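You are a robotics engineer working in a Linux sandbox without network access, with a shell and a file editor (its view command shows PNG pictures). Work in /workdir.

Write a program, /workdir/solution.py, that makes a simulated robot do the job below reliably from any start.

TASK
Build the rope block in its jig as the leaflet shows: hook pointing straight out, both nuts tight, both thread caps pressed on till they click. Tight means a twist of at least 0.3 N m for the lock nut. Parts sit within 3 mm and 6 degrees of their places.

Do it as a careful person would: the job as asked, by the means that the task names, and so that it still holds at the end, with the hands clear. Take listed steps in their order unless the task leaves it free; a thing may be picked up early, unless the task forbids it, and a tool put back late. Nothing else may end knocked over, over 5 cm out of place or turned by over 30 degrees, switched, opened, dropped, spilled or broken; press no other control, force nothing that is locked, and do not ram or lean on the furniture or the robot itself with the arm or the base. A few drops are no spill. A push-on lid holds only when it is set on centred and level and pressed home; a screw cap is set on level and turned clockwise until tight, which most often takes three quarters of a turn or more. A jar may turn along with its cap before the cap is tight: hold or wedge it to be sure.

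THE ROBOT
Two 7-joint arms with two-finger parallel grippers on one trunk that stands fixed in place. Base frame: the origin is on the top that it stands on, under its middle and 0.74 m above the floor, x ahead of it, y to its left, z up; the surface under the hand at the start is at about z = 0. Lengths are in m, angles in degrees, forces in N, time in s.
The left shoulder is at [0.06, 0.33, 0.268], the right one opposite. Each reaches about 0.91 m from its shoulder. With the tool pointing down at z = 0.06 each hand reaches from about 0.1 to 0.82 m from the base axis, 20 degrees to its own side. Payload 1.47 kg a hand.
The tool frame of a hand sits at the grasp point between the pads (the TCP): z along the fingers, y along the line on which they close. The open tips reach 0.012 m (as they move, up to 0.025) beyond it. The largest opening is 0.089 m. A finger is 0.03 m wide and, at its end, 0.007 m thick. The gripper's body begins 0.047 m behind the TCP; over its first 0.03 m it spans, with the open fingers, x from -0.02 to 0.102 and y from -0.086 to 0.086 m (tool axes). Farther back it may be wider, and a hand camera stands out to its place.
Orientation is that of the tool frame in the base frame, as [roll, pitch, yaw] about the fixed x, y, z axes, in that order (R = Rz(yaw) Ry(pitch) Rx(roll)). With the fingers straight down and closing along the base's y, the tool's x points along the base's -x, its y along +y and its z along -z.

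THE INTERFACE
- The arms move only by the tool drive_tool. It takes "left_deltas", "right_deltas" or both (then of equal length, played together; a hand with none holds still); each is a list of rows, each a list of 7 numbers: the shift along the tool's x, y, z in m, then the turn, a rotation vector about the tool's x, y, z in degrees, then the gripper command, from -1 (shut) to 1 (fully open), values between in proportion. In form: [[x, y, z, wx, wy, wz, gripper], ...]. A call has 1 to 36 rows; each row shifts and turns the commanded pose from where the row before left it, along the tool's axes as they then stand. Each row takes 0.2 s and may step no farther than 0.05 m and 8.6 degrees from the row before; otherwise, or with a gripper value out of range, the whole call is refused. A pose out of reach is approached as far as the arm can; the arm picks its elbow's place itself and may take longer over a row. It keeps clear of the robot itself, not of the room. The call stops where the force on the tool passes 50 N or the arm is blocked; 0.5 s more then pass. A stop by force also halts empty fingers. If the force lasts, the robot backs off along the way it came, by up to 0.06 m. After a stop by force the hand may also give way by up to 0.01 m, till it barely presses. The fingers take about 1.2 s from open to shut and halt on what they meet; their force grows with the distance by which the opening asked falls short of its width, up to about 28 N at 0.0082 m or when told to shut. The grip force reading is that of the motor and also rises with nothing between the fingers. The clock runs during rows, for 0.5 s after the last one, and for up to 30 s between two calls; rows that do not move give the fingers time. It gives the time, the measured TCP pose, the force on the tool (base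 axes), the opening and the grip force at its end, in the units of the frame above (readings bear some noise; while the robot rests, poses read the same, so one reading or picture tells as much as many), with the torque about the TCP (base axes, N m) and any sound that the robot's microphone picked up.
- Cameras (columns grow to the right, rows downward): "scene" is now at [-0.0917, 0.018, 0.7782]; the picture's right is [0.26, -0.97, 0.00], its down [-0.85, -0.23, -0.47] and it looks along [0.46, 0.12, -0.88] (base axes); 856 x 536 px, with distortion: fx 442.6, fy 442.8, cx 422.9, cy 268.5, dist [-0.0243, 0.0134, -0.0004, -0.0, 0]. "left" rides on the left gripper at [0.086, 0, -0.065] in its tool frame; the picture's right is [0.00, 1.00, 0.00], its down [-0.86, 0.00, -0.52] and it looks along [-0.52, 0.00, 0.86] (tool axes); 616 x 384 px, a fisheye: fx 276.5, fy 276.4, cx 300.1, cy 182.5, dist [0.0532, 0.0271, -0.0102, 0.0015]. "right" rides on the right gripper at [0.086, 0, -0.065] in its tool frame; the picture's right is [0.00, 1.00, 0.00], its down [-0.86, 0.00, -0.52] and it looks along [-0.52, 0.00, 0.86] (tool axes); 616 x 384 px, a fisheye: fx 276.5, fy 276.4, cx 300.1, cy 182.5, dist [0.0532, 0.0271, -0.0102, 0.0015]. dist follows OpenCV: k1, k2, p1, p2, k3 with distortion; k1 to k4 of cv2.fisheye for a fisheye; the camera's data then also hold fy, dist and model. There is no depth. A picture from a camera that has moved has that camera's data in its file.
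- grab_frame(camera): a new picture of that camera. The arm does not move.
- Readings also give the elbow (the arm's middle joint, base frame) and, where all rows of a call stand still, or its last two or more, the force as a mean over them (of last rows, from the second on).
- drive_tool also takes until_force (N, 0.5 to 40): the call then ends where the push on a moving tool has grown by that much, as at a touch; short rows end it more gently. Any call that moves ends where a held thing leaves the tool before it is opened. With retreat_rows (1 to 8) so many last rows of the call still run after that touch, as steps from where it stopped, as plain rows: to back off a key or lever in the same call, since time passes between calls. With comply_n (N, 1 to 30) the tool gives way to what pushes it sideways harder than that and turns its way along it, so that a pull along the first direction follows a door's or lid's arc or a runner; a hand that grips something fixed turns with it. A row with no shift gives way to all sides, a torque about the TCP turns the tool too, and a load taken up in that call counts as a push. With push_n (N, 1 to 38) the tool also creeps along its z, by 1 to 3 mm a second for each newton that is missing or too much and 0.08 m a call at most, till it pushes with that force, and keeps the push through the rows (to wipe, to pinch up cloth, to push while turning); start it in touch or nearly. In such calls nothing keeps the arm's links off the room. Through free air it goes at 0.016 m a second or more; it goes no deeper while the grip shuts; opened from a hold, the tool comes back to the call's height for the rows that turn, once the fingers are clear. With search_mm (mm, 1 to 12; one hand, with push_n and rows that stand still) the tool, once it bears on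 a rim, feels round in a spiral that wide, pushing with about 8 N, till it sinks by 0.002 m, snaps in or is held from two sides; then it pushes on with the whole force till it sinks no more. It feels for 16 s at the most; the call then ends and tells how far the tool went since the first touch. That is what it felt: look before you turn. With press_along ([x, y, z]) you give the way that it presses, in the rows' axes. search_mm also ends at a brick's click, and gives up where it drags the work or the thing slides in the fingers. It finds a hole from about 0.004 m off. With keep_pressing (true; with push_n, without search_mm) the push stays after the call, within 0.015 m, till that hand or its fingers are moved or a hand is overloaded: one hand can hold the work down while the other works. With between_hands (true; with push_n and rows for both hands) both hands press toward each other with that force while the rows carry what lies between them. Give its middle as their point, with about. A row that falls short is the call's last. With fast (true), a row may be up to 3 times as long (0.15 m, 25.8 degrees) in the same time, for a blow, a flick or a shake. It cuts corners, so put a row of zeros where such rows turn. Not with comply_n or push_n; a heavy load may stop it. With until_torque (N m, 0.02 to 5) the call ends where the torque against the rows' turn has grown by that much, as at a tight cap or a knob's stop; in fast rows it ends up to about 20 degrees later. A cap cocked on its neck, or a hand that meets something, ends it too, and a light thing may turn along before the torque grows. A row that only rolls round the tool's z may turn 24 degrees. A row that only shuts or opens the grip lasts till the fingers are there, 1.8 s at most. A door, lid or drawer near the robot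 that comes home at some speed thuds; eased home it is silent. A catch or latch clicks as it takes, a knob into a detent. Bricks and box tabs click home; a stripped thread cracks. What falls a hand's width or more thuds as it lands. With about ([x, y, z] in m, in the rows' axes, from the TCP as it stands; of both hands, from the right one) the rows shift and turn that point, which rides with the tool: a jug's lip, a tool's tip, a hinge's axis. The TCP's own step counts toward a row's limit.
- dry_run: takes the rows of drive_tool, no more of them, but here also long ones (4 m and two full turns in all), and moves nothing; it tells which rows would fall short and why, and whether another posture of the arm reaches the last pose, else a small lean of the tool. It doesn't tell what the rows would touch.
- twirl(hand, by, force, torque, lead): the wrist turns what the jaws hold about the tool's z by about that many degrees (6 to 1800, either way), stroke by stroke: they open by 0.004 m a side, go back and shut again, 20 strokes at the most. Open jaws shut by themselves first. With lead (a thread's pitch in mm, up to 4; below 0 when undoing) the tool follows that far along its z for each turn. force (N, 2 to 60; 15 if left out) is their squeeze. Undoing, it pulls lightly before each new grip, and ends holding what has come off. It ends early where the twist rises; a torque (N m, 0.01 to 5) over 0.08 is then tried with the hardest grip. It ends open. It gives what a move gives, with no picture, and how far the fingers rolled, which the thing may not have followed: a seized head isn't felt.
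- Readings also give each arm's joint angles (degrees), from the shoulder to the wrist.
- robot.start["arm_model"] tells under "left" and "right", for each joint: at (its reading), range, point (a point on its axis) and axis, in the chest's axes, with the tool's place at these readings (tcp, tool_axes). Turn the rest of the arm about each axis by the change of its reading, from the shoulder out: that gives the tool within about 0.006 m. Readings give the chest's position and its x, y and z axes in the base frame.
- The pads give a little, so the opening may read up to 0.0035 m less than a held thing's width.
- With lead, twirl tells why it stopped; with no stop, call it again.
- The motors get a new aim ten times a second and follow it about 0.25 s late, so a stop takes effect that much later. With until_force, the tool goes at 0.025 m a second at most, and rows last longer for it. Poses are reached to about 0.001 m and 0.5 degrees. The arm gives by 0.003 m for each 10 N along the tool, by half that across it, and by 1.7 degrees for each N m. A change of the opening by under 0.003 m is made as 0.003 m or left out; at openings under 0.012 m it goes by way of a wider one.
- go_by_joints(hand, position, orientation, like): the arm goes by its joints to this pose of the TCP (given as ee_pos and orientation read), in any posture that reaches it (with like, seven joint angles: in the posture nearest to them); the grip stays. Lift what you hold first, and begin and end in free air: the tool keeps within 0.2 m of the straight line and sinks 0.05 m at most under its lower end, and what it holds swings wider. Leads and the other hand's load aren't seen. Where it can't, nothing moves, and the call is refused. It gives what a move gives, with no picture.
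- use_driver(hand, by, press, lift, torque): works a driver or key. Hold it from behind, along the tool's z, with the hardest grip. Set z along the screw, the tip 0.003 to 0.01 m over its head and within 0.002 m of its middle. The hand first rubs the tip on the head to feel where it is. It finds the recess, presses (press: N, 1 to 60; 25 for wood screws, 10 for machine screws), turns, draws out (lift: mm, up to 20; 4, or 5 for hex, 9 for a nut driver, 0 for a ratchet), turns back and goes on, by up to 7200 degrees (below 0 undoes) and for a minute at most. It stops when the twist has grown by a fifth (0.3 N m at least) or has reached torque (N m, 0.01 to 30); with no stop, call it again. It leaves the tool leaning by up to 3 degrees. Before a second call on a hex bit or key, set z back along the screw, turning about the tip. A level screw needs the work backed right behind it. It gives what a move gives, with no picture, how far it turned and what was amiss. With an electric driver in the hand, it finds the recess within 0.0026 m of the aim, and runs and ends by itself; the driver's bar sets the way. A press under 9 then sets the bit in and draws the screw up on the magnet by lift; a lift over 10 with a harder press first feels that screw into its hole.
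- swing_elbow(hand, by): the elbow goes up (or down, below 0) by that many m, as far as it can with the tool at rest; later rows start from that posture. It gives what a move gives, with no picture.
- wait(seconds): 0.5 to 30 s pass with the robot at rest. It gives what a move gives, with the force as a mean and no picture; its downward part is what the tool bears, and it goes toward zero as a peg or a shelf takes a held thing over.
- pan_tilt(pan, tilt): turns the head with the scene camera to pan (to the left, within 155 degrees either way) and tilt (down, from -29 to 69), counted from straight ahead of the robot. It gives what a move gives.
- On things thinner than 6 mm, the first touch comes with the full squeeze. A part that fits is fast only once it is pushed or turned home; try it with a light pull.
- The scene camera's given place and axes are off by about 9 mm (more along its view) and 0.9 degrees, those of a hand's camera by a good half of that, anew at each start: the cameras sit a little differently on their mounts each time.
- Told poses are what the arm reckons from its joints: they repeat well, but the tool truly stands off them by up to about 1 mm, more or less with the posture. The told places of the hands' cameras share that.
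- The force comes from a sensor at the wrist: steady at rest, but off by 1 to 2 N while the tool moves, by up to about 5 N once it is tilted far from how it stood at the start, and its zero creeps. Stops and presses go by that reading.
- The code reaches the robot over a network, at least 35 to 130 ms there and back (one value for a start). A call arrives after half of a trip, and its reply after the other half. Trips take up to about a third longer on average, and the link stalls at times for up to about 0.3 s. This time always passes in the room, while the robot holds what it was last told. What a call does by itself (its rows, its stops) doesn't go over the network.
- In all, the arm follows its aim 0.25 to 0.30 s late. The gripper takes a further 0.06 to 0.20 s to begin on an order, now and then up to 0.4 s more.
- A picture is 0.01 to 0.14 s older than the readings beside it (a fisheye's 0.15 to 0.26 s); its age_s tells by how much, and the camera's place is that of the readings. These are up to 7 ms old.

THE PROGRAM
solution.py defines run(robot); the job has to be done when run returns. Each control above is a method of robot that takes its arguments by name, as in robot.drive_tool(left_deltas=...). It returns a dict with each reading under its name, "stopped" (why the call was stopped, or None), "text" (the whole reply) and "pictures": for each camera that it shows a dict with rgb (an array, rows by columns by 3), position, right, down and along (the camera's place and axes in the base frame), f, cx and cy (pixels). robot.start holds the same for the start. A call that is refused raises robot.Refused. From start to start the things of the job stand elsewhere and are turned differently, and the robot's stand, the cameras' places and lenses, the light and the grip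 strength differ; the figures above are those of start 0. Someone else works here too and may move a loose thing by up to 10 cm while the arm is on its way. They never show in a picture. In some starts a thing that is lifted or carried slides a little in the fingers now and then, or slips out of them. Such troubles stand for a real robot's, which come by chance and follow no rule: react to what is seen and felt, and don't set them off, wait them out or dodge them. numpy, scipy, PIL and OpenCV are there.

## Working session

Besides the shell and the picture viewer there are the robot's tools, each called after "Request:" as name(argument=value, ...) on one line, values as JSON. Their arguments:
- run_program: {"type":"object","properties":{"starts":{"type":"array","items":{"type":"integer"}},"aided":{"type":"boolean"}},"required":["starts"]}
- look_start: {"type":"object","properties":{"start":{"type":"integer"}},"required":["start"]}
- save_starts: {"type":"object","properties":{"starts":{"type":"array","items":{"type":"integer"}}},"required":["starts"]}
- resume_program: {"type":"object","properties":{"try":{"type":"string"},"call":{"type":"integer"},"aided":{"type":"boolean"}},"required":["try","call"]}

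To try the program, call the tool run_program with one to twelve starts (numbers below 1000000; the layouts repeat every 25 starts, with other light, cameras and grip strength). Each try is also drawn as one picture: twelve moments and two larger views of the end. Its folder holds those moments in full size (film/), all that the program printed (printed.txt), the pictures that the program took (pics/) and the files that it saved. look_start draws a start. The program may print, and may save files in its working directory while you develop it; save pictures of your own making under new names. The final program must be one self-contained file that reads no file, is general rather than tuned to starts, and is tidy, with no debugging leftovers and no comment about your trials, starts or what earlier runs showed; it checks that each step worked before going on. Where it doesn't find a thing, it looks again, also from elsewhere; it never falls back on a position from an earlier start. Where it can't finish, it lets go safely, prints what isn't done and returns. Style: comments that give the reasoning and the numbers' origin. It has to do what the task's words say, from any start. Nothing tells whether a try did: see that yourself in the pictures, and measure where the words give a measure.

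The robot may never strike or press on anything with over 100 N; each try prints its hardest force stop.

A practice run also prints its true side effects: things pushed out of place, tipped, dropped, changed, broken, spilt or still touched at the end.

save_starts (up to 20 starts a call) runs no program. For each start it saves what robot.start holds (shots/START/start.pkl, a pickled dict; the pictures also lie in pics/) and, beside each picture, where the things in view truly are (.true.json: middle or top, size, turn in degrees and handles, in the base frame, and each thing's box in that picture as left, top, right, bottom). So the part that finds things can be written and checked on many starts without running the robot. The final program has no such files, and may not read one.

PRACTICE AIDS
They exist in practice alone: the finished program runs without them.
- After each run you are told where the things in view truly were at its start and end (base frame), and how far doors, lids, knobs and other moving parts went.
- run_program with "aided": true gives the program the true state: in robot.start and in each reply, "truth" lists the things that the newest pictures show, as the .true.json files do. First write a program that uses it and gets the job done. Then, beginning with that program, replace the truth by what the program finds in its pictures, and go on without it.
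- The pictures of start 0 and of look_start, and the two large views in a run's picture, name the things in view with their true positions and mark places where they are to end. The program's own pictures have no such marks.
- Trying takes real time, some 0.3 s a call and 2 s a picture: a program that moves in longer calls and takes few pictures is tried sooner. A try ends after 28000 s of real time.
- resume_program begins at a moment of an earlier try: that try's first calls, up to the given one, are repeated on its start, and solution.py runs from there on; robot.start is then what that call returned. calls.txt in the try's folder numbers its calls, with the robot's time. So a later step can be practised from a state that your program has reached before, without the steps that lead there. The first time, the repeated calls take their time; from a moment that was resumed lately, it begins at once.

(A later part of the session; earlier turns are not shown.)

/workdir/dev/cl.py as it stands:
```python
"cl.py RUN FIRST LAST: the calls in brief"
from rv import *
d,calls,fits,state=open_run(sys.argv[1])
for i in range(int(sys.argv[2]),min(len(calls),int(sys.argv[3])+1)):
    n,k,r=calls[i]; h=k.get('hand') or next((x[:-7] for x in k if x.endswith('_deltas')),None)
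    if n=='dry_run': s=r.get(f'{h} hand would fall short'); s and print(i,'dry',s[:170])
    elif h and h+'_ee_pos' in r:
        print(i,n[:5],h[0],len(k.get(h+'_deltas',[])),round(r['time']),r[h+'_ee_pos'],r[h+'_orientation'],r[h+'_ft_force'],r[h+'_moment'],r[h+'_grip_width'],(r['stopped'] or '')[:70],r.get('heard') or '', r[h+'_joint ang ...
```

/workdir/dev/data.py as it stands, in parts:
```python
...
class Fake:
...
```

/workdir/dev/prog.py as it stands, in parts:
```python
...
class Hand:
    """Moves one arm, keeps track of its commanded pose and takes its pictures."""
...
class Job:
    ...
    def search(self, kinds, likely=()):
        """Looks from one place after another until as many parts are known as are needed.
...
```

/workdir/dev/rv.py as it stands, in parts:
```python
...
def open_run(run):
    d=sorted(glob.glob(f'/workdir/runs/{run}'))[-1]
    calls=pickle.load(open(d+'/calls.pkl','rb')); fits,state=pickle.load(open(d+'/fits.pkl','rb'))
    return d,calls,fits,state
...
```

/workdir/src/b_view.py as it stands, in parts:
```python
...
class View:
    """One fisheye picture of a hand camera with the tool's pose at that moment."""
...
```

```bash
cd /workdir && python3 dev/cl.py 038_start719 284 327 | cut -c1-170; tail -12 dev/rv.py; python3 - <<'E'
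import sys; sys.path.insert(0,'dev')
from rv import *
d,calls,fits,state=open_run('038_start719')
for i,(n,k,r) in enumerate(calls[:470]):
    if n=='grab_frame' and i>270:
        for t in r.get('truth',[]):
            if 'hook' in t['name'] and 'pin' not in t['name']: print(i,{a:b for a,b in t.items() if a!='box'})
ims=[]
for c in (283,292,296,328,357,361,373):
    if calls[c][0]=='grab_frame': ims.append(list(calls[c][2]['pictures'].values())[0]['rgb'])
    else: print(c,calls[c][0])
import cv2
ims=ims[:6]
cv2.imwrite('/tmp/m_a.png',np.vstack([np.hstack(ims[i:i+2]) for i in (0,2,4)])[...,::-1])
E
```

```text
285 drive l 5 450 [0.4491, 0.1994, 0.0518] [179.9, -12.0, -13.1] [-0.2, 0.1, -0.8] [0.0, -0.05, -0.01] 0.0212   
286 drive l 7 452 [0.4538, 0.1987, 0.0289] [179.9, -12.0, -13.1] [0.0, -0.1, -0.7] [0.02, -0.07, 0.0] 0.0212   
287 drive l 2 454 [0.4539, 0.1988, 0.0288] [179.9, -12.0, -13.1] [0.3, 0.4, -0.6] [-0.02, -0.06, 0.02] 0.0149   
288 drive l 3 455 [0.4438, 0.2012, 0.078] [179.9, -12.0, -13.2] [-0.3, -0.2, -2.8] [0.05, -0.07, 0.01] 0.0149   
290 drive l 10 458 [0.2871, 0.0015, 0.1643] [-180.0, -11.9, -55.2] [0.1, -0.2, -2.1] [0.05, -0.02, 0.0] 0.0136   
294 drive l 6 462 [0.1881, -0.0658, 0.1639] [180.0, -11.9, -55.6] [0.0, 0.0, -2.5] [0.02, -0.02, 0.0] 0.0136   
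297 drive l 3 464 [0.2552, -0.0587, 0.1643] [179.8, -12.2, -57.4] [-0.3, -0.3, -2.5] [0.05, -0.08, 0.01] 0.0136   
298 drive l 6 466 [0.2552, -0.0588, 0.1291] [179.8, -12.2, -57.4] [-0.2, -0.3, -2.4] [0.06, -0.05, 0.01] 0.0136   
299 drive l 36 474 [0.2562, -0.0599, 0.0856] [179.8, -12.2, -57.4] [-0.4, 0.0, -2.4] [0.0, -0.08, 0.01] 0.0136   
300 drive l 21 477 [0.2564, -0.0607, 0.0755] [179.8, -12.2, -57.4] [-0.3, -0.1, -2.2] [0.02, -0.08, 0.01] 0.0136 stopped in row 10 (left hand): the force on the tool chan
301 drive l 5 478 [0.2565, -0.0607, 0.074] [179.8, -12.1, -57.4] [-0.8, -0.1, -0.7] [0.09, -0.05, 0.04] 0.0136   
302 drive l 5 480 [0.256, -0.0609, 0.0732] [179.8, -12.0, -57.3] [-2.1, 1.7, -1.4] [0.09, -0.03, 0.06] 0.0136   
303 drive l 1 481 [0.2568, -0.0612, 0.0728] [179.8, -11.9, -57.3] [-2.4, 2.6, -1.7] [0.08, 0.01, 0.06] 0.0136   
304 drive l 10 482 [0.2565, -0.0613, 0.072] [179.9, -11.6, -57.3] [-0.7, 2.6, -2.4] [0.04, -0.07, 0.0] 0.0136 stopped in row 3 (left hand): the force on the tool changed 
305 drive l 5 484 [0.2566, -0.0613, 0.0712] [180.0, -11.7, -57.6] [-2.3, 2.7, -1.5] [0.09, -0.05, 0.06] 0.0136   
306 drive l 5 486 [0.2568, -0.0614, 0.0711] [179.9, -11.4, -57.5] [-4.1, 5.0, 0.2] [0.15, 0.0, 0.11] 0.0136   
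307 drive l 5 487 [0.2567, -0.0613, 0.0711] [180.0, -11.6, -57.6] [-2.6, 3.3, 0.5] [0.19, -0.01, 0.08] 0.0136   
308 drive l 5 489 [0.2566, -0.0614, 0.071] [180.0, -11.6, -57.6] [-0.8, 6.9, 0.0] [0.09, -0.04, 0.0] 0.0136   
309 drive l 5 491 [0.2569, -0.0615, 0.0711] [179.9, -11.4, -57.5] [-4.0, 5.1, 0.2] [0.17, 0.04, 0.1] 0.0136   
310 drive l 5 492 [0.2568, -0.0612, 0.0711] [179.9, -11.6, -57.5] [-2.8, 3.3, 0.1] [0.17, -0.01, 0.07] 0.0136   
311 drive l 5 494 [0.2566, -0.0614, 0.071] [180.0, -11.6, -57.6] [-1.4, 5.1, 0.8] [0.18, -0.04, 0.03] 0.0136   
312 drive l 5 496 [0.2568, -0.0618, 0.0711] [-180.0, -11.4, -57.5] [-2.7, 8.6, 1.3] [0.22, -0.01, 0.04] 0.0136   
313 drive l 5 497 [0.2577, -0.0615, 0.0713] [179.9, -11.3, -57.5] [-5.1, 5.6, 0.9] [0.2, 0.05, 0.14] 0.0136   
314 drive l 5 499 [0.2573, -0.0608, 0.0712] [179.9, -11.6, -57.5] [-2.8, 3.3, -0.1] [0.13, 0.03, 0.08] 0.0136   
315 drive l 5 501 [0.2568, -0.0613, 0.0708] [179.9, -11.9, -57.5] [-1.4, 3.6, -0.3] [0.05, -0.05, 0.05] 0.0136   
316 drive l 5 502 [0.2566, -0.0614, 0.0707] [-179.9, -11.7, -57.5] [0.2, 7.6, 1.3] [0.08, -0.04, 0.0] 0.0136   
317 drive l 5 504 [0.2571, -0.062, 0.0708] [180.0, -11.4, -57.5] [-4.0, 7.4, 0.7] [0.18, 0.0, 0.07] 0.0136   
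318 drive l 5 506 [0.2575, -0.0618, 0.0708] [179.9, -11.4, -57.5] [-4.3, 5.4, 0.2] [0.2, 0.04, 0.11] 0.0136   
319 drive l 5 507 [0.2572, -0.0609, 0.0707] [179.8, -11.7, -57.5] [-4.5, 2.2, -0.6] [0.05, -0.01, 0.14] 0.0136   
320 drive l 5 509 [0.2569, -0.0608, 0.0706] [179.9, -11.9, -57.6] [-1.4, 0.8, -1.2] [0.02, -0.09, 0.04] 0.0136   
321 drive l 5 511 [0.2563, -0.0617, 0.0702] [180.0, -11.9, -57.5] [1.5, 4.5, 0.8] [0.07, -0.1, 0.0] 0.0136   
322 drive l 1 512 [0.2565, -0.0618, 0.0701] [179.9, -11.5, -57.6] [-3.6, 7.8, 4.1] [0.09, 0.02, 0.03] 0.0136   
323 drive l 8 513 [0.2563, -0.0618, 0.0703] [180.0, -11.4, -57.6] [-0.5, -0.2, -2.6] [0.05, -0.06, 0.02] 0.0132 stopped in row 3 (left hand): the force on the tool change
324 drive l 2 514 [0.2564, -0.0617, 0.0702] [180.0, -11.4, -57.6] [-0.4, -0.2, -0.7] [0.02, -0.07, 0.01] 0.0216   
325 drive l 4 516 [0.2569, -0.0623, 0.1501] [180.0, -11.4, -57.6] [-0.3, -0.3, -0.7] [0.03, -0.07, 0.0] 0.0216   
326 drive l 2 518 [0.2348, -0.0015, 0.1504] [179.9, 0.7, -57.6] [-0.4, -0.2, -0.6] [0.05, -0.06, 0.0] 0.0888   
    for h,m,a,o in zip(j.hands,st['mounts'],st['aims'],st['openings']): h.mount,h.aim,h.opening=m,a,o
    for key,v in st['bench'].items(): setattr(j.bench,key,v)
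    KS={s.kind.name:s.kind for s in STEPS}
    j.bench.loose=[Part(KS[n],p,s) for n,p,s in st['loose']]; done=len(STEPS)-st['steps']
    j.steps=STEPS[done:]; j.bench.built=[Part(s.kind,flat_pose((s.x,0),s.seat)) for s in STEPS[:done]]
    j.mover.active=next((h for h in j.hands if h.name==st['active']),None)
    return j
def why(j,h,pose,op,solids,load=None):
    b=j.bench
    if not h.reaches(pose): return 'reach'
    m=min((b.clearance(h,pose,op,[s],load),i) for i,s in enumerate(solids)); s=solids[m[1]]
    return f'gap {m[0]*1e3:.1f} arm {b.clearance(h,pose,op,[])*1e3:.1f} at {s.pose[0].round(3)} ext {s.extent.round(3)}'
273 {'name': 'brass hook bush', 'centre': [0.25, -0.027, 0.04], 'size': [0.019, 0.019, 0.016], 'yaw': -157.0, 'tilt': 0, 'foot_top_z': [0.032, 0.048]}
273 {'name': 'lifting hook', 'centre': [0.453, 0.192, 0.008], 'size': [0.098, 0.054, 0.015], 'yaw': -51.0, 'tilt': 0, 'foot_top_z': [0.0, 0.015]}
283 {'name': 'brass hook bush', 'centre': [0.25, -0.027, 0.04], 'size': [0.019, 0.019, 0.016], 'yaw': -157.0, 'tilt': 0, 'foot_top_z': [0.032, 0.048]}
283 {'name': 'lifting hook', 'centre': [0.453, 0.192, 0.008], 'size': [0.098, 0.054, 0.015], 'yaw': -51.0, 'tilt': 0, 'foot_top_z': [0.0, 0.015]}
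292 {'name': 'brass hook bush', 'centre': [0.25, -0.027, 0.04], 'size': [0.019, 0.019, 0.016], 'yaw': -157.0, 'tilt': 0, 'foot_top_z': [0.032, 0.048]}
292 {'name': 'lifting hook', 'centre': [0.281, 0.0, 0.142], 'size': [0.098, 0.054, 0.015], 'yaw': -93.0, 'tilt': 6, 'foot_top_z': [0.129, 0.155]}
296 {'name': 'brass hook bush', 'centre': [0.25, -0.027, 0.04], 'size': [0.019, 0.019, 0.016], 'yaw': -157.0, 'tilt': 0, 'foot_top_z': [0.032, 0.048]}
296 {'name': 'lifting hook', 'centre': [0.182, -0.068, 0.141], 'size': [0.098, 0.054, 0.015], 'yaw': -93.0, 'tilt': 6, 'foot_top_z': [0.128, 0.154]}
328 {'name': 'brass hook bush', 'centre': [0.251, -0.028, 0.04], 'size': [0.019, 0.019, 0.016], 'yaw': -157.0, 'tilt': 0, 'foot_top_z': [0.032, 0.048]}
328 {'name': 'lifting hook', 'centre': [0.249, -0.062, 0.045], 'size': [0.098, 0.054, 0.015], 'yaw': -95.0, 'tilt': 7, 'foot_top_z': [0.03, 0.059]}
336 {'name': 'brass hook bush', 'centre': [0.251, -0.028, 0.04], 'size': [0.019, 0.019, 0.016], 'yaw': -157.0, 'tilt': 0, 'foot_top_z': [0.032, 0.048]}
336 {'name': 'lifting hook', 'centre': [0.249, -0.062, 0.045], 'size': [0.098, 0.054, 0.015], 'yaw': -95.0, 'tilt': 7, 'foot_top_z': [0.03, 0.059]}
348 {'name': 'brass hook bush', 'centre': [0.251, -0.028, 0.04], 'size': [0.019, 0.019, 0.016], 'yaw': -157.0, 'tilt': 0, 'foot_top_z': [0.032, 0.048]}
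348 {'name': 'lifting hook', 'centre': [0.249, -0.062, 0.045], 'size': [0.098, 0.054, 0.015], 'yaw': -95.0, 'tilt': 7, 'foot_top_z': [0.03, 0.059]}
357 {'name': 'brass hook bush', 'centre': [0.251, -0.028, 0.04], 'size': [0.019, 0.019, 0.016], 'yaw': -157.0, 'tilt': 0, 'foot_top_z': [0.032, 0.048]}
357 {'name': 'lifting hook', 'centre': [0.249, -0.062, 0.045], 'size': [0.098, 0.054, 0.015], 'yaw': -95.0, 'tilt': 7, 'foot_top_z': [0.03, 0.059]}
361 {'name': 'brass hook bush', 'centre': [0.251, -0.028, 0.04], 'size': [0.019, 0.019, 0.016], 'yaw': -157.0, 'tilt': 0, 'foot_top_z': [0.032, 0.048]}
361 {'name': 'lifting hook', 'centre': [0.249, -0.062, 0.045], 'size': [0.098, 0.054, 0.015], 'yaw': -95.0, 'tilt': 7, 'foot_top_z': [0.03, 0.059]}
373 {'name': 'brass hook bush', 'centre': [0.251, -0.028, 0.04], 'size': [0.019, 0.019, 0.016], 'yaw': -157.0, 'tilt': 0, 'foot_top_z': [0.032, 0.048]}
373 {'name': 'lifting hook', 'centre': [0.25, -0.062, 0.045], 'size': [0.098, 0.054, 0.015], 'yaw': -95.0, 'tilt': 7, 'foot_top_z': [0.03, 0.059]}
380 {'name': 'brass hook bush', 'centre': [0.251, -0.028, 0.04], 'size': [0.019, 0.019, 0.016], 'yaw': -157.0, 'tilt': 0, 'foot_top_z': [0.032, 0.048]}
380 {'name': 'lifting hook', 'centre': [0.25, -0.062, 0.045], 'size': [0.098, 0.054, 0.015], 'yaw': -95.0, 'tilt': 7, 'foot_top_z': [0.03, 0.059]}
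388 {'name': 'brass hook bush', 'centre': [0.251, -0.028, 0.04], 'size': [0.019, 0.019, 0.016], 'yaw': -157.0, 'tilt': 0, 'foot_top_z': [0.032, 0.048]}
388 {'name': 'lifting hook', 'centre': [0.25, -0.062, 0.045], 'size': [0.098, 0.054, 0.015], 'yaw': -95.0, 'tilt': 7, 'foot_top_z': [0.03, 0.059]}
407 {'name': 'brass hook bush', 'centre': [0.251, -0.028, 0.04], 'size': [0.019, 0.019, 0.016], 'yaw': -157.0, 'tilt': 0, 'foot_top_z': [0.032, 0.048]}
407 {'name': 'lifting hook', 'centre': [0.25, -0.062, 0.045], 'size': [0.098, 0.054, 0.015], 'yaw': -95.0, 'tilt': 7, 'foot_top_z': [0.03, 0.059]}
416 {'name': 'brass hook bush', 'centre': [0.251, -0.028, 0.04], 'size': [0.019, 0.019, 0.016], 'yaw': -157.0, 'tilt': 0, 'foot_top_z': [0.032, 0.048]}
416 {'name': 'lifting hook', 'centre': [0.25, -0.062, 0.045], 'size': [0.098, 0.054, 0.015], 'yaw': -95.0, 'tilt': 7, 'foot_top_z': [0.03, 0.059]}
420 {'name': 'brass hook bush', 'centre': [0.251, -0.028, 0.04], 'size': [0.019, 0.019, 0.016], 'yaw': -157.0, 'tilt': 0, 'foot_top_z': [0.032, 0.048]}
420 {'name': 'lifting hook', 'centre': [0.25, -0.062, 0.045], 'size': [0.098, 0.054, 0.015], 'yaw': -95.0, 'tilt': 7, 'foot_top_z': [0.03, 0.059]}
429 {'name': 'brass hook bush', 'centre': [0.251, -0.028, 0.04], 'size': [0.019, 0.019, 0.016], 'yaw': -157.0, 'tilt': 0, 'foot_top_z': [0.032, 0.048]}
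429 {'name': 'lifting hook', 'centre': [0.249, -0.062, 0.045], 'size': [0.098, 0.054, 0.015], 'yaw': -95.0, 'tilt': 7, 'foot_top_z': [0.03, 0.059]}
435 {'name': 'brass hook bush', 'centre': [0.251, -0.028, 0.04], 'size': [0.019, 0.019, 0.016], 'yaw': -157.0, 'tilt': 0, 'foot_top_z': [0.032, 0.048]}
435 {'name': 'lifting hook', 'centre': [0.249, -0.062, 0.045], 'size': [0.098, 0.054, 0.015], 'yaw': -95.0, 'tilt': 7, 'foot_top_z': [0.03, 0.059]}
444 {'name': 'brass hook bush', 'centre': [0.251, -0.028, 0.04], 'size': [0.019, 0.019, 0.016], 'yaw': -157.0, 'tilt': 0, 'foot_top_z': [0.032, 0.048]}
444 {'name': 'lifting hook', 'centre': [0.249, -0.062, 0.045], 'size': [0.098, 0.054, 0.015], 'yaw': -95.0, 'tilt': 7, 'foot_top_z': [0.03, 0.059]}
448 {'name': 'brass hook bush', 'centre': [0.251, -0.028, 0.04], 'size': [0.019, 0.019, 0.016], 'yaw': -157.0, 'tilt': 0, 'foot_top_z': [0.032, 0.048]}
448 {'name': 'lifting hook', 'centre': [0.249, -0.062, 0.045], 'size': [0.098, 0.054, 0.015], 'yaw': -95.0, 'tilt': 7, 'foot_top_z': [0.03, 0.059]}
457 {'name': 'brass hook bush', 'centre': [0.251, -0.028, 0.04], 'size': [0.019, 0.019, 0.016], 'yaw': -157.0, 'tilt': 0, 'foot_top_z': [0.032, 0.048]}
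457 {'name': 'lifting hook', 'centre': [0.249, -0.062, 0.045], 'size': [0.098, 0.054, 0.015], 'yaw': -95.0, 'tilt': 7, 'foot_top_z': [0.03, 0.059]}
464 {'name': 'brass hook bush', 'centre': [0.251, -0.028, 0.04], 'size': [0.019, 0.019, 0.016], 'yaw': -157.0, 'tilt': 0, 'foot_top_z': [0.032, 0.048]}
464 {'name': 'lifting hook', 'centre': [0.249, -0.062, 0.045], 'size': [0.098, 0.054, 0.015], 'yaw': -95.0, 'tilt': 7, 'foot_top_z': [0.03, 0.059]}
```

View /tmp/m_a.png

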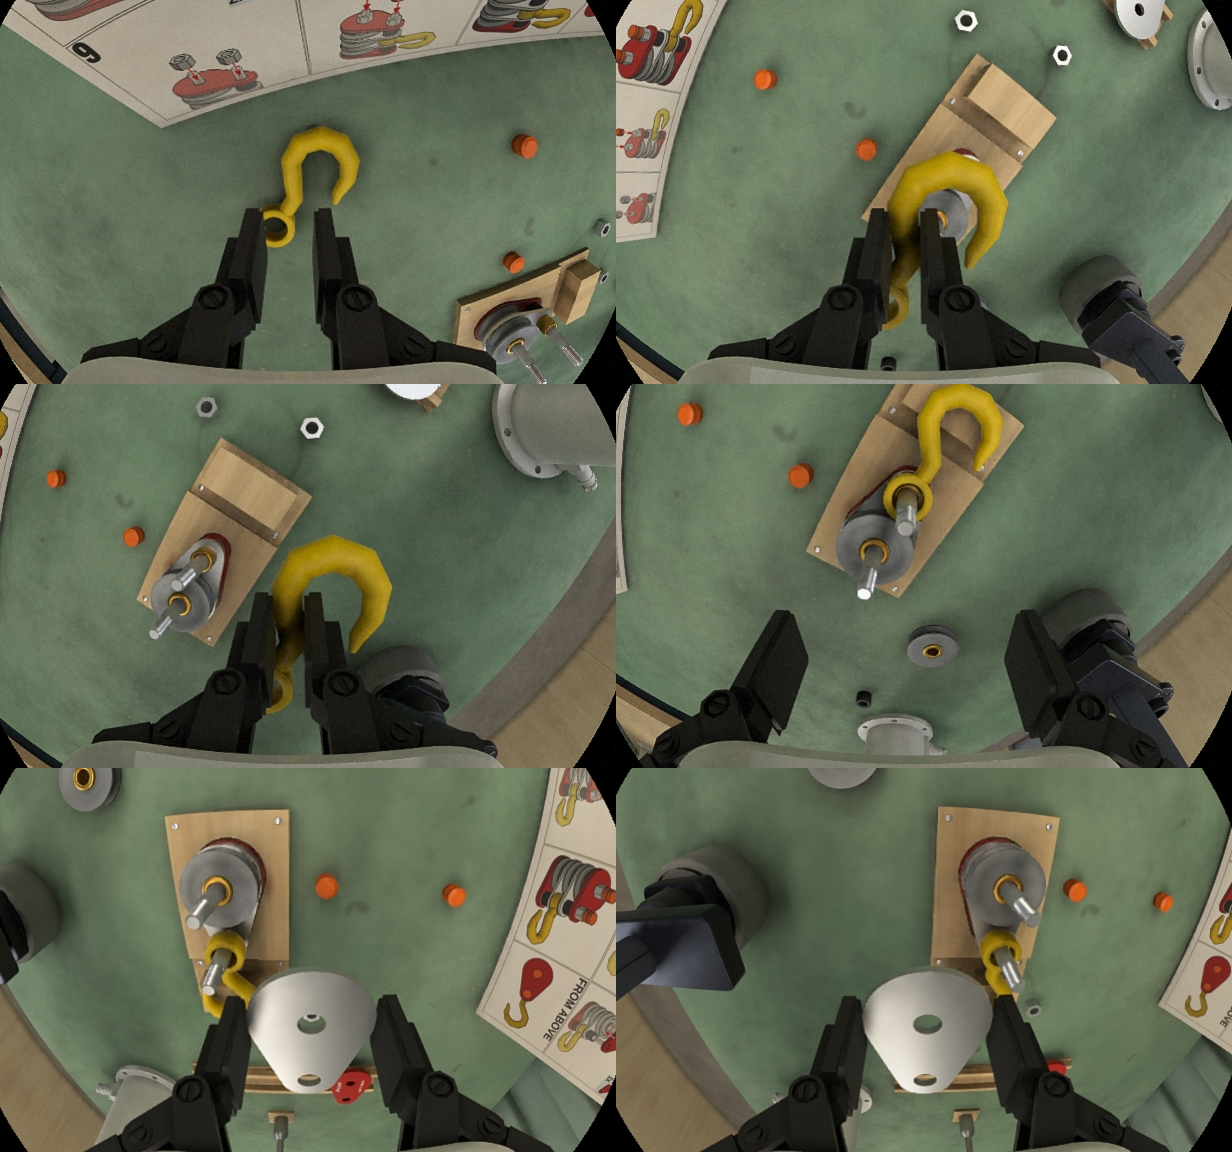

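```bash
cd /workdir && cat > dev/t60.py <<'E'
"held fits and heights left at release, by kind"
import glob,re,collections,numpy as np
S=collections.defaultdict(list); L=collections.defaultdict(list)
for f in sorted(glob.glob('/workdir/runs/0[23]*/log.txt')):
    if int(f.split('/')[-2][:3])<25: continue
    kind=None; last=None
    for l in open(f):
        m=re.search(r'===== (.*) on the (\w+) pin at (\d+)',l)
        if m: kind=m[1]; st=m[1]+m[3]; last=None
        m=re.search(r'fit measure_held \[(.*)\] (\S+) q (\S+)',l)
        if m: S[kind].append((np.hypot(*map(float,m[1].split())),float(m[2]),float(m[3]),f.split('/')[-2])); last=None
        m=re.search(r'\] lower (\S+)',l)
        if m: last=float(m[1])
        if 'seated' in l and 'True' in l and last is not None: L[st].append(last)
for k,v in S.items():
    a=np.array([x[:3] for x in v]); print(k,len(v),'shift',np.percentile(a[:,0],[50,90,97,100]).round(1),'q',np.percentile(a[:,2],[0,3,10,50,90]).round(2))
print(sorted([(round(a,1),b,c,d) for a,b,c,d in S['hook']],key=lambda x:x[2])[:14])
print(sorted([(round(a,1),b,c,d) for a,b,c,d in S['hook']],key=lambda x:-x[0])[:10])
for k,v in L.items(): print(k,len(v),np.sort(v)[-10:])
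E
python3 dev/t60.py; cat src/d_parts.py | sed -n 1,215p
```

```text
spacer 96 shift [0.4 0.6 1.3 4.9] q [0.34 0.67 0.72 0.79 0.86]
sheave 121 shift [0.3 0.7 0.8 4.3] q [0.49 0.58 0.61 0.67 0.76]
divider plate 92 shift [0.5 0.8 1.3 3.8] q [0.29 0.53 0.78 0.94 0.99]
brass bush 43 shift [0.5 0.8 1.1 2.9] q [0.6  0.63 0.67 0.73 0.84]
hook 60 shift [0.5 3.4 4.8 5.1] q [0.28 0.32 0.4  0.78 0.84]
top plate 80 shift [0.4 1.2 2.9 6.7] q [0.25 0.3  0.33 0.93 0.96]
lock nut 63 shift [0.5 0.9 1.3 1.9] q [0.71 0.76 0.84 1.   1.  ]
thread cap 66 shift [0.3 1.1 5.1 5.2] q [0.31 0.5  0.55 0.83 1.  ]
[(np.float64(4.8), -2.2, 0.28, '025_start304'), (np.float64(2.8), 0.1, 0.3, '025_start304'), (np.float64(4.7), 0.4, 0.33, '025_start304'), (np.float64(1.5), 1.4, 0.34, '025_start304'), (np.float64(5.1), -2.0, 0.37, '025_start304'), (np.float64(4.6), -3.9, 0.4, '025_start304'), (np.float64(1.9), 2.3, 0.4, '025_start304'), (np.float64(0.7), 2.3, 0.44, '025_start320'), (np.float64(4.0), -4.5, 0.47, '025_start304'), (np.float64(0.8), 2.3, 0.49, '025_start304'), (np.float64(4.9), -5.6, 0.49, '025_start304'), (np.float64(3.2), -3.3, 0.53, '025_start304'), (np.float64(2.9), -2.2, 0.54, '025_start304'), (np.float64(1.7), -0.3, 0.55, '025_start304')]
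[(np.float64(5.1), -2.0, 0.37, '025_start304'), (np.float64(4.9), -5.6, 0.49, '025_start304'), (np.float64(4.8), -2.2, 0.28, '025_start304'), (np.float64(4.7), 0.4, 0.33, '025_start304'), (np.float64(4.6), -3.9, 0.4, '025_start304'), (np.float64(4.0), -4.5, 0.47, '025_start304'), (np.float64(3.3), -2.7, 0.6, '025_start304'), (np.float64(3.2), -3.3, 0.53, '025_start304'), (np.float64(3.2), -2.9, 0.62, '025_start304'), (np.float64(2.9), -2.2, 0.54, '025_start304')]
spacer12 44 [0.1 0.1 0.1 0.4 0.4 0.5 0.5 0.6 0.8 1. ]
sheave12 44 [-0.2 -0.2 -0.1 -0.1 -0.1 -0.1 -0.   0.   0.4  1. ]
divider plate28 44 [ 0.2  0.3  0.3  0.3  0.7  0.7  0.8  1.1 23.8 26.3]
brass bush32 42 [-0.  -0.   0.   0.1  0.2  0.2  0.3  0.5  0.6  1.2]
sheave32 42 [-0.2 -0.1 -0.1  0.   0.   0.1  0.1  0.2  0.4  1.3]
hook32 41 [0.2 0.5 0.6 0.9 1.  1.  1.8 1.9 2.  9. ]
divider plate48 40 [0.6 0.7 0.8 0.9 0.9 1.7 1.7 4.8 5.2 8. ]
spacer52 36 [0.3 0.5 0.5 0.7 0.9 1.  1.5 1.6 1.9 9.9]
sheave52 34 [-0.  -0.   0.2  0.2  0.3  0.4  0.5  0.6  0.8  6.2]
top plate68 32 [0.5 0.5 0.5 0.5 0.8 0.8 1.3 1.3 1.6 1.8]
lock nut75 63 [0.5 0.6 0.7 0.7 0.7 0.8 0.9 1.  1.1 1.1]
thread cap88 60 [0.6 0.6 0.6 0.6 0.7 0.7 0.8 1.  1.1 1.4]


# --------------------------------------------------------------------------
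# The parts' shapes, measured in calibrated close-ups. Each has its origin on the underside,
# in the middle of its (main) hole; x runs toward a plate's small hole, the hook's bend or a
# flat of the nut.
# --------------------------------------------------------------------------

PIN_GAP = 0.046
PIN_SHOULDER, PIN_TOP = 0.074, 0.096     # the pins are 12 mm thick up to the first, then 10 mm
BORE = 0.0064                            # radius of the holes that go over the pins
BIG_END, SMALL_END = 0.029, 0.015        # radii of the plates' teardrop
JIG_TOP, RAIL_TOP = 0.012, 0.014         # the pinned plate lies flush with the jig's board

# The hook's bar: x, y and radius along its middle line, which lies 7.5 mm up.
HOOK_BAR = np.array([(14.1, -0.3, 5.8), (26.2, 0.8, 6.2), (46.1, 18.6, 6.8), (59.3, 20.6, 6.9),
                     (71.0, 12.7, 7.6), (75.2, 0.4, 7.6), (70.7, -12.9, 6.9), (60.0, -20.1, 5.5),
                     (48.0, -21.5, 3.9), (39.6, -25.2, 1.7)]) / 1000


def circle(radius, z, x=0.0, count=36):
    """Points and tangents of a level circle; the tangents run counter-clockwise."""
    angle = (np.arange(count) + 0.5) * 2 * np.pi / count
    out = np.column_stack([np.cos(angle), np.sin(angle), 0 * angle])
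    return out * radius + [x, 0, z], np.cross(UP, out)


def polygon(corners, z, spacing):
    """Evenly spaced points and tangents along a closed level polygon."""
    closed = np.vstack([corners, corners[:1]])
    length = np.r_[0, np.cumsum(np.linalg.norm(np.diff(closed, axis=0), axis=1))]
    count = round(length[-1] / spacing)
    at = (np.arange(count) + 0.5) * length[-1] / count
    here, ahead = (np.column_stack([*(np.interp(s, length, c) for c in closed.T), 0 * at + z])
                   for s in (at, at + 1e-5))
    return here, (ahead - here) / np.linalg.norm(ahead - here, axis=1)[:, None]


def teardrop(grow=0.0):
    """Corners of the plates' outline, counter-clockwise."""
    flank = math.degrees(math.acos((BIG_END - SMALL_END) / PIN_GAP))
    big = [(BIG_END + grow) * heading(a) for a in np.linspace(flank, 360 - flank, 60)]
    small = [(SMALL_END + grow) * heading(a) + [PIN_GAP, 0] for a in np.linspace(-flank, flank, 30)]
    return np.array(big + small)


def joined(*edges):
    return np.vstack([edge[0] for edge in edges]), np.vstack([edge[1] for edge in edges])


def hook_bar(shares):
    """Middle points, directions and radii of the hook's bar at these shares of each stretch."""
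    steps = np.diff(HOOK_BAR, axis=0)
    at = np.vstack([HOOK_BAR[:-1] + share * steps for share in shares])
    along = np.tile(steps * [1, 1, 0], (len(shares), 1))
    return at * [1, 1, 0] + 0.0075 * UP, along / np.linalg.norm(along, axis=1)[:, None], at[:, 2:]


def hook_edges(eye):
    middle, along, radius = hook_bar((0.25, 0.42, 0.58, 0.75))
    aside = np.cross(along, eye - middle)
    aside *= radius / np.linalg.norm(aside, axis=1)[:, None]
    return joined(circle(0.015, 0.015), circle(0.0099, 0.015), (middle + aside, along), (middle - aside, -along))


def flanks(eye, radius, heights, x=0.0):
    """Points and tangents where the sight grazes an upright cylinder."""
    toward = eye[:2] - [x, 0]
    grazing = math.degrees(math.acos(min(1.0, radius / np.linalg.norm(toward))))
    return joined(*((np.outer(heights, UP) + [*(radius * heading(bearing(toward) + side * grazing) + [x, 0]), 0],
                     np.outer(0 * heights + side, UP)) for side in (1, -1)))


def silhouette(eye, radius, low, high):
    """The outline of an upright cylinder: its flanks, and one half of the rim at each end."""
    edges = [flanks(eye, radius, np.linspace(low, high, 9)[1:-1])]
    for z, end_shows in ((low, eye[2] < low), (high, eye[2] > high)):
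        rim, tangents = circle(radius, z)
        keep = (rim[:, :2] @ eye[:2] > radius ** 2) != end_shows
        edges.append((rim[keep], tangents[keep]))
    return joined(*edges)


def pin_edges(eye, main_from, hook_from):
    """The edges of both pins, each above the height from which it is bare."""
    edges = []
    for x, bare in ((0.0, main_from), (PIN_GAP, hook_from)):
        if bare > PIN_TOP:
            continue
        for radius, low, high in ((0.006, 0.0, PIN_SHOULDER), (0.0049, PIN_SHOULDER, PIN_TOP)):
            edges.append(flanks(eye, radius, np.arange(max(low + 0.002, bare + 0.004), high - 0.002, 0.0025), x))
        rim, tangents = circle(0.0049, PIN_TOP - 0.001, x, 24)       # under the chamfered end
        far = np.cross(tangents, UP)[:, :2] @ (eye[:2] - [x, 0]) < 0
        edges += [circle(0.0037, PIN_TOP + 0.0007, x, 16), (rim[far], tangents[far])]
    return joined(*edges)


def ring(inner, outer, x=0.0):
    """Points that fill a level ring."""
    return np.vstack([circle(r, 0, x, 24)[0] for r in np.linspace(inner, outer, 3)])


@dataclass(eq=False)
class Kind:
    name: str
    radius: float           # of the round end, by which all but the hook are gripped
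    height: float
    edges: object           # eye -> edge points and tangents
    top: tuple              # (colour, inner radius, outer radius) that tells it from the part below it
    colours: tuple          # (colour, inner radius, outer radius, least share) round the hole
    tail: tuple = ()        # (colour, points, least share) that tell how it is turned
    foot: float = 0.0       # height at which it lies ready
    tip_rise: float = 0.002     # the fingertips' height above its underside in a grip
    side: tuple = ()        # radius and length that it shows on its side, if it can stay lying so

    def discs(self):
        """Its footprint as circles (x, y, radius)."""
        if self is HOOK:
            middle, _, radius = hook_bar((0.0, 0.5))
            return [(0, 0, self.radius), *np.hstack([middle[:, :2], radius])]
        if self.tail:
            return [(PIN_GAP * u, 0, BIG_END + (SMALL_END - BIG_END) * u) for u in (0, 0.35, 0.7, 1)]
        return [(0, 0, self.radius * (1.15 if self is NUT else 1))]

    def points(self):
        return np.vstack([circle(radius, z, x, 12)[0] + [0, y, 0]
                          for x, y, radius in self.discs() for z in (0, self.height)])

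    def turns(self):
        """The turns to try when its edges are sought: any for a nut, a few degrees for the rest."""
        return range(-30, 30, 10) if self is NUT else range(-6, 7, 2) if self.tail else (0,)

    def side_edges(self, eye):
        """Its edges when it lies on its side, its top toward -x."""
        radius, half = self.side[0], self.side[1] / 2
        if self is NUT:         # those of the upper three flats that face the camera
            points, tangents = polygon(np.array([(-1, -1), (1, -1), (1, 1), (-1, 1)]) * [half, 0.0049], radius, 0.0015)
            return joined(*((apply((radius * UP, axes), points), tangents @ axes.T)
                            for axes in (turn("x", angle) for angle in (-60, 0, 60))
                            if eye @ axes[:, 2] > 0.2 * np.linalg.norm(eye)))
        frame = radius * UP, turn("y", -90)
        points, tangents = silhouette(apply(invert(frame), eye), radius, -half, half)
        return apply(frame, points), tangents @ frame[1].T

    def stray_colours(self):
        """The colours of one that has fallen: it may lie close to other things, a small one any way up."""
        if self.side:
            colour, radius = self.top[0], self.radius
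            return ((colour, 0, 0.8 * radius, 0.45), ("no " + colour, radius + 0.006, radius + 0.01, 0.75),
                    ("bench", radius + 0.008, radius + 0.014, 0.45))
        return tuple((*test[:3], 0.2 if test[0] == "bench" else test[3]) for test in self.colours)

    def width(self):
        return 0.0135 if self is HOOK else 2 * self.radius

    def opening(self):
        """The hook's eye and tip leave little room beside its shank."""
        return self.width() + (0.008 if self is HOOK else 0.014)


def round_kind(name, radius, height, rims, top, colours, **more):
    edge = joined(*(circle(*rim) for rim in rims))
    return Kind(name, radius, height, lambda eye: edge, top, colours, **more)


def plate_kind(name, height, foot, colour, least, around, grow=0.0003):
    edge = joined(polygon(teardrop(grow), height, 0.003), *(circle(BORE, height, x, 24) for x in (0, PIN_GAP)))
    inside, outside = (polygon(teardrop(by), 0, 0.004)[0] for by in (-0.005, 0.004))
    return Kind(name, BIG_END, height, lambda eye: edge, (colour, 0.0078, 0.010),
                ((colour, 0.010, 0.027, least), ("no " + colour, 0.031, 0.036, 0.55), around),
                ((colour, inside[inside[:, 0] > 0.02], least), ("no " + colour, outside[outside[:, 0] > 0.02], 0.6)),
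                foot, 0.0005)


def cap_edges(eye):
    return joined(circle(0.009, 0.0135), silhouette(eye, 0.0086, 0, 0.0145))


def leaflet_edges(eye):
    """The lower and the side edges of the A3 leaflet, which leans back by 27 degrees."""
    points, tangents = polygon(np.array([(-0.21, 0), (0.21, 0), (0.21, 0.297), (-0.21, 0.297)]), 0, 0.01)
    axes = turn("x", 63)
    keep = (points[:, 1] < 0.2) & (eye @ axes[:, 2] > 0.03)
    return points[keep] @ axes.T, tangents[keep] @ axes.T


SHEAVE = round_kind("sheave", 0.028, 0.016, ((0.028, 0.0154), (0.0109, 0.016), (BORE, 0.016)), ("brass", 0.0078, 0.010),
                    (("grey", 0.015, 0.026, 0.7), ("brass", 0.0075, 0.0105, 0.35), ("bench", 0.034, 0.04, 0.25)))
SPACER = round_kind("spacer", 0.011, 0.016, ((0.0108, 0.016), (BORE, 0.016)), ("black", 0.0075, 0.010),
                    (("black", 0.007, 0.0105, 0.6), ("dark", 0.0, 0.007, 0.7), ("no black", 0.014, 0.018, 0.6),
                     ("bench", 0.018, 0.024, 0.45)), tip_rise=0.004, side=(0.0106, 0.016))
BUSH = round_kind("brass bush", 0.0095, 0.016, ((0.009, 0.016), (BORE, 0.016)), ("brass", 0.007, 0.0086),
                  (("brass", 0.007, 0.0088, 0.45), ("dark", 0.0, 0.004, 0.6), ("no yellow", 0.011, 0.015, 0.85),
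                   ("bench", 0.013, 0.019, 0.45)), tip_rise=0.004, side=(0.0087, 0.0156))
CAP = Kind("thread cap", 0.009, 0.015, cap_edges, ("orange", 0.0, 0.007),
           (("orange", 0.0, 0.008, 0.7), ("no orange", 0.011, 0.015, 0.6), ("bench", 0.017, 0.022, 0.35)),
           tip_rise=0.003, side=(0.0084, 0.014))
NUT_EDGE = joined(polygon(np.array([0.0098 * heading(a) for a in range(30, 390, 60)]), 0.012, 0.0016),
                  circle(0.005, 0.012, count=24))
NUT = Kind("lock nut", 0.0085, 0.012, lambda eye: NUT_EDGE, ("grey", 0.006, 0.008),
           (("grey", 0.006, 0.008, 0.55), ("dark", 0.0, 0.003, 0.2), ("no grey", 0.012, 0.015, 0.6),
            ("bench", 0.013, 0.018, 0.3)), side=(0.0085, 0.012))
HOOK = Kind("hook", 0.015, 0.015, hook_edges, ("yellow", 0.0112, 0.014),
            (("yellow", 0.0112, 0.014, 0.5), ("no yellow", 0.0, 0.008, 0.7), ("no yellow", 0.018, 0.022, 0.65)),
            (("yellow", hook_bar((0.25, 0.75))[0] * [1, 1, 0], 0.7),), tip_rise=0.001)
DIVIDER = plate_kind("divider plate", 0.004, RAIL_TOP, "grey", 0.6, ("bench", 0.034, 0.046, 0.4))
TOP_PLATE = plate_kind("top plate", 0.006, RAIL_TOP, "red", 0.6, ("bench", 0.034, 0.046, 0.4))
# The pins hide some of the pinned plate, and the edge of its pocket adds 1.3 mm.
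PINNED_PLATE = plate_kind("pinned plate", JIG_TOP, 0.0, "red", 0.45, ("wood", 0.034, 0.046, 0.6), grow=0.0013)
```

```bash
cd /workdir && cat src/b_view.py | sed -n 75,159p; sed -n '/^def locate/,/^def calibrate/p' src/e_find.py; cat > dev/t61.py <<'E'
"tilt fits of the held hook"
from rv import *
import copy,os
out=[]
for d in sorted(glob.glob('/workdir/runs/0[23]*_start*')):
    if int(d.split('/')[-1][:3])<25 or not os.path.exists(d+'/fits.pkl'): continue
    try: d,calls,fits,state=open_run(d.split('/')[-1])
    except Exception as e: continue
    if len(state)<7 or state[0]['steps']!=14: continue
    a,b=state[5]['call'],state[6]['call']
    fs=[f for f in fits if f['who']=='measure_held' and a<f['calls'][0]<b]
    rb=Fake(calls[0][2]); H={n:Hand(rb,n) for n in('left','right')}
    for h,m in zip(H.values(),state[0]['mounts']): h.mount=m
    for f in fs:
        c=f['calls'][0]; n,k,r=calls[c]; h=H[k['camera']]; h.reply=calls[c-1][2]
        v=View(h,r['pictures'][k['camera']]); v.hand=None if False else v.hand
        t=next((t['tilt'] for t in r.get('truth',[]) if t['name']=='lifting hook'),None)
        g=[calls[i][2][h.name+'_grip_width'] for i in range(c-1,c-16,-1) if h.name+'_grip_width' in calls[i][2] and calls[i][2][h.name+'_grip_width']<0.017]
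        out.append(dict(run=d.split('/')[-1],c=c,pic=r['pictures'][k['camera']],cam=k['camera'],reply=h.reply,start0=calls[0][2],mount=h.mount,f={k:f[k] for k in('pose','start','q')},tilt=t,g=(g[-1],g[0])))
pickle.dump(out,open('/tmp/hookheld.pkl','wb'))
for o in out: print(o['run'],o['c'],o['tilt'],round(o['f']['q'],2),o['g'],round(math.dist(o['f']['pose'][0],o['f']['start'][0])*1e3,1))
E
cd dev && python3 t61.py
```

```text
        a, b = self.hand.table_hue
        table = (np.hypot(red - a, blue - b) < 0.07) & (rgb[..., 1] > 45)
        small = [cv2.resize(image.astype(np.float32), None, fx=0.125, fy=0.125, interpolation=cv2.INTER_AREA)
                 for image in (table * rgb[..., 1], table)]
        overall = small[0].sum() / small[1].sum() if table.any() else 125.0
        light, weight = (cv2.GaussianBlur(image, (0, 0), 3) for image in small)
        level = cv2.resize((light + 0.01 * overall) / (weight + 0.01), rgb.shape[1::-1])
        return rgb / (level[..., None] * np.exp([a, 0.0, b]).astype(np.float32))

    def unhidden(self, solids=(), margin=3):
        """Mask of the pixels that neither the fingers nor the given convex point sets cover."""
        mask = np.zeros(self.rgb.shape[:2], np.uint8)
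        fingers = [apply(self.tool, box_points(*box, 0.015)) for box in finger_boxes(self.opening)]
        for points in [*fingers, *solids]:
            points = points[apply(invert(self.camera()), points)[:, 2] > 0]      # those before the lens
            if len(points):
                cv2.fillConvexPoly(mask, cv2.convexHull(np.round(self.project(points)).astype(np.int32)), 1)
        mask = cv2.dilate(mask, np.ones((2 * margin + 1,) * 2, np.uint8))
        mask[:3], mask[-40:], mask[:, :25], mask[:, -25:] = 1, 1, 1, 1   # the rim, and the hand's body
        return (1 - mask).astype(np.float32)

    def trace(self, pose, points, tangents, mount=None):
        """Pixels and unit normals of edge points that are given in a shape's frame."""
        pixels = self.project(apply(pose, points), mount)
        along = self.project(apply(pose, points + 1e-4 * tangents), mount) - pixels
        return pixels, along[:, ::-1] * [1, -1] / (np.linalg.norm(along, axis=1)[:, None] + 1e-12)

    def slope(self, pixels, normals):
        """How fast the colour changes across an edge, in grey levels a pixel."""
        return sample(self.rgb, pixels + 0.5 * normals) - sample(self.rgb, pixels - 0.5 * normals)

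    def edges_near(self, pixels, normals, window):
        """Offset along each normal to the nearest strong colour edge, and that edge's strength."""
        steps = np.arange(-2.5 * window, 2.5 * window + 0.1, 0.25)
        along = normals[:, ::-1] * [1, -1]
        line = pixels[:, None] + normals[:, None] * steps[:, None]
        slope = sum(self.slope(line + k * along[:, None], normals[:, None]) for k in (-1, 0, 1))
        slope = np.linalg.norm(slope, axis=-1) / 3
        peak = np.zeros_like(slope, bool)
        peak[:, 1:-1] = (slope[:, 1:-1] >= slope[:, :-2]) & (slope[:, 1:-1] >= slope[:, 2:])
        merit = peak * np.sqrt(slope) * np.exp(-0.5 * (steps / window) ** 2)
        best = np.clip(merit.argmax(1), 2, len(steps) - 3)
        before, top, after = (slope[np.arange(len(best)), best + k] for k in (-2, 0, 2))
        fine = np.clip(0.25 * (after - before) / np.maximum(2 * top - before - after, 1e-6), -0.25, 0.25)
        return steps[best] + fine, top * peak.any(1)


def fit_edges(views, masks, outline, place, spread, windows=(4.0, 2.0, 1.2, 1.0)):
    """Fits a shape's edges to pictures.

    The unknowns x start at 0 and are expected within `spread`. `place(x)` gives the shape's
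    pose and the camera's mount (None for the known one); `outline(x, eye)` gives edge points
    and tangents in the shape's frame for a camera at `eye`. Returns x and the share of the
    edge points that found an edge within a pixel.
    """
    spread = np.array(spread, float)
    x = np.zeros(len(spread))
    for window in windows:
        marks = []
        pose, mount = place(x)
        for view, mask in zip(views, masks):
            eye = apply(invert(pose), view.camera(mount)[0])
            points, tangents = outline(x, eye)
            if not len(points):
                continue
            pixels, normals = view.trace(pose, points, tangents, mount)
            keep = sample(mask, pixels) > 0.5
            if keep.any():
                offset, strength = view.edges_near(pixels[keep], normals[keep], window)
                # Grain gives slopes up to about 3 grey levels a pixel; 12 is a clean edge.
                marks.append((view, eye, keep, pixels[keep] + offset[:, None] * normals[keep],
                              normals[keep], np.clip((strength - 3) / 9, 0, 1)))
        if not marks:
            return x, 0.0
        weights = np.concatenate([mark[-1] for mark in marks])

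        def misses(x):
            pose, mount = place(x)
            return np.concatenate([
                ((view.project(apply(pose, outline(x, eye)[0][keep]), mount) - found) * normals).sum(1)
                for view, eye, keep, found, normals, _ in marks])

        x = spread * least_squares(lambda u: np.r_[misses(u * spread) * weights, 0.5 * u], x / spread,
                                   loss="cauchy", f_scale=0.4 * window, max_nfev=15).x
    return x, float(np.mean((np.abs(misses(x)) < 1.0) & (weights > 0.15)))
def locate(views, masks, edges, pose, reach, turns):
    """As `fit_level`, for a shape within `reach` of a pose and turned from it by one of `turns`.

    Rims and bores lie so close together that a fit could settle on the wrong ones, so it
    begins from the point of a grid where the whole outline lies best on edges.
    """
    steps = np.arange(-reach, reach + 1e-6, 0.0005)
    shifts = np.array([(x, y, 0) for x in steps for y in steps if math.hypot(x, y) <= reach]) @ pose[1].T
    starts = []
    for yaw in turns:
        start, score = compose(pose, flat_pose((0, 0), 0, yaw)), np.zeros(len(shifts))
        for view, mask in zip(views, masks):
            points, tangents = edges(apply(invert(start), view.camera()[0]))
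            pixels = view.project(apply(start, points) + shifts[:, None])
            slope = np.linalg.norm(view.slope(pixels, view.trace(start, points, tangents)[1]), axis=-1)
            score += ((np.tanh(slope / 12) - 0.5) * sample(mask, pixels)).sum(1)      # hidden points are neutral
        starts.append((score.max(), (start[0] + shifts[score.argmax()], start[1])))
    start = max(starts, key=lambda item: item[0])[1]
    return fit_level(views, masks, edges, start, (0.001, 3.0 if len(turns) > 1 else 1e-3), (1.5, 1.0, 1.0))


def calibrate(views, jig):
025_start304 317 0 0.78 (0.014, 0.014) 0.8
025_start304 401 6 0.49 (0.014, 0.014) 0.8
025_start304 506 6 0.49 (0.0153, 0.0153) 4.9
025_start304 528 6 0.47 (0.0153, 0.0153) 4.0
025_start304 612 20 0.4 (0.0148, 0.0148) 4.6
025_start304 638 5 0.53 (0.0155, 0.0155) 3.2
025_start304 722 21 0.28 (0.0153, 0.0153) 4.8
025_start304 748 5 0.62 (0.0155, 0.0155) 3.2
025_start304 832 21 0.34 (0.0153, 0.0153) 1.5
025_start304 854 5 0.54 (0.0155, 0.0155) 2.9
025_start304 938 22 0.3 (0.0153, 0.0153) 2.8
025_start304 960 5 0.61 (0.0155, 0.0155) 2.6
025_start304 1044 21 0.33 (0.0153, 0.0153) 4.7
025_start304 1066 5 0.6 (0.0153, 0.0153) 3.3
025_start304 1150 20 0.37 (0.0148, 0.0148) 5.1
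025_start304 1172 4 0.64 (0.0155, 0.0155) 2.5
025_start304 1256 12 0.4 (0.0153, 0.0148) 1.9
025_start304 1278 4 0.55 (0.016, 0.016) 1.7
025_start308 408 0 0.86 (0.014, 0.014) 0.5
025_start309 280 0 0.84 (0.0143, 0.0143) 0.4
025_start315 283 0 0.78 (0.0143, 0.0143) 0.5
025_start317 325 1 0.82 (0.0144, 0.014) 0.5
028_start404 303 0 0.82 (0.014, 0.014) 0.1
028_start411 266 0 0.83 (0.0141, 0.0141) 0.5
028_start412 269 0 0.69 (0.0143, 0.0143) 0.6
028_start414 440 0 0.74 (0.0143, 0.0143) 0.4
028_start417 270 0 0.8 (0.0141, 0.0141) 0.4
028_start418 306 0 0.77 (0.0139, 0.0139) 0.3
028_start419 266 0 0.85 (0.0149, 0.0149) 0.5
028_start420 276 0 0.77 (0.0143, 0.0143) 0.3
028_start422 270 0 0.74 (0.0141, 0.0141) 0.2
028_start423 313 0 0.83 (0.014, 0.014) 0.5
030_start403 303 1 0.74 (0.0143, 0.0139) 0.3
030_start405 269 0 0.8 (0.0141, 0.0141) 0.5
030_start409 340 0 0.82 (0.014, 0.014) 0.2
030_start414 268 0 0.78 (0.0139, 0.0139) 0.2
030_start416 281 0 0.83 (0.0144, 0.0144) 0.1
030_start417 285 0 0.79 (0.0141, 0.0141) 0.3
030_start418 305 0 0.74 (0.0139, 0.0139) 0.2
034_start501 272 0 0.82 (0.0141, 0.0141) 0.2
034_start502 307 0 0.84 (0.014, 0.014) 0.2
034_start505 269 0 0.8 (0.014, 0.014) 0.4
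034_start506 287 0 0.83 (0.0144, 0.0144) 0.3
034_start507 271 0 0.83 (0.0143, 0.0143) 0.1
034_start508 266 0 0.73 (0.0143, 0.0143) 0.4
034_start516 265 0 0.85 (0.0144, 0.0144) 0.1
034_start517 268 0 0.77 (0.0141, 0.0141) 0.4
034_start518 315 0 0.8 (0.014, 0.014) 0.2
038_start500 354 0 0.84 (0.0141, 0.0141) 0.1
038_start507 274 0 0.78 (0.0143, 0.0143) 0.1
038_start516 316 0 0.89 (0.0144, 0.0144) 0.2
038_start702 291 0 0.83 (0.0139, 0.0139) 0.5
038_start703 286 0 0.85 (0.0144, 0.0144) 0.7
038_start709 339 0 0.77 (0.0141, 0.0141) 0.4
038_start710 344 0 0.81 (0.0144, 0.014) 0.2
038_start715 266 0 0.86 (0.0141, 0.0141) 0.4
038_start719 296 6 0.65 (0.0149, 0.0136) 2.6
038_start724 285 0 0.8 (0.0144, 0.0144) 0.2
```

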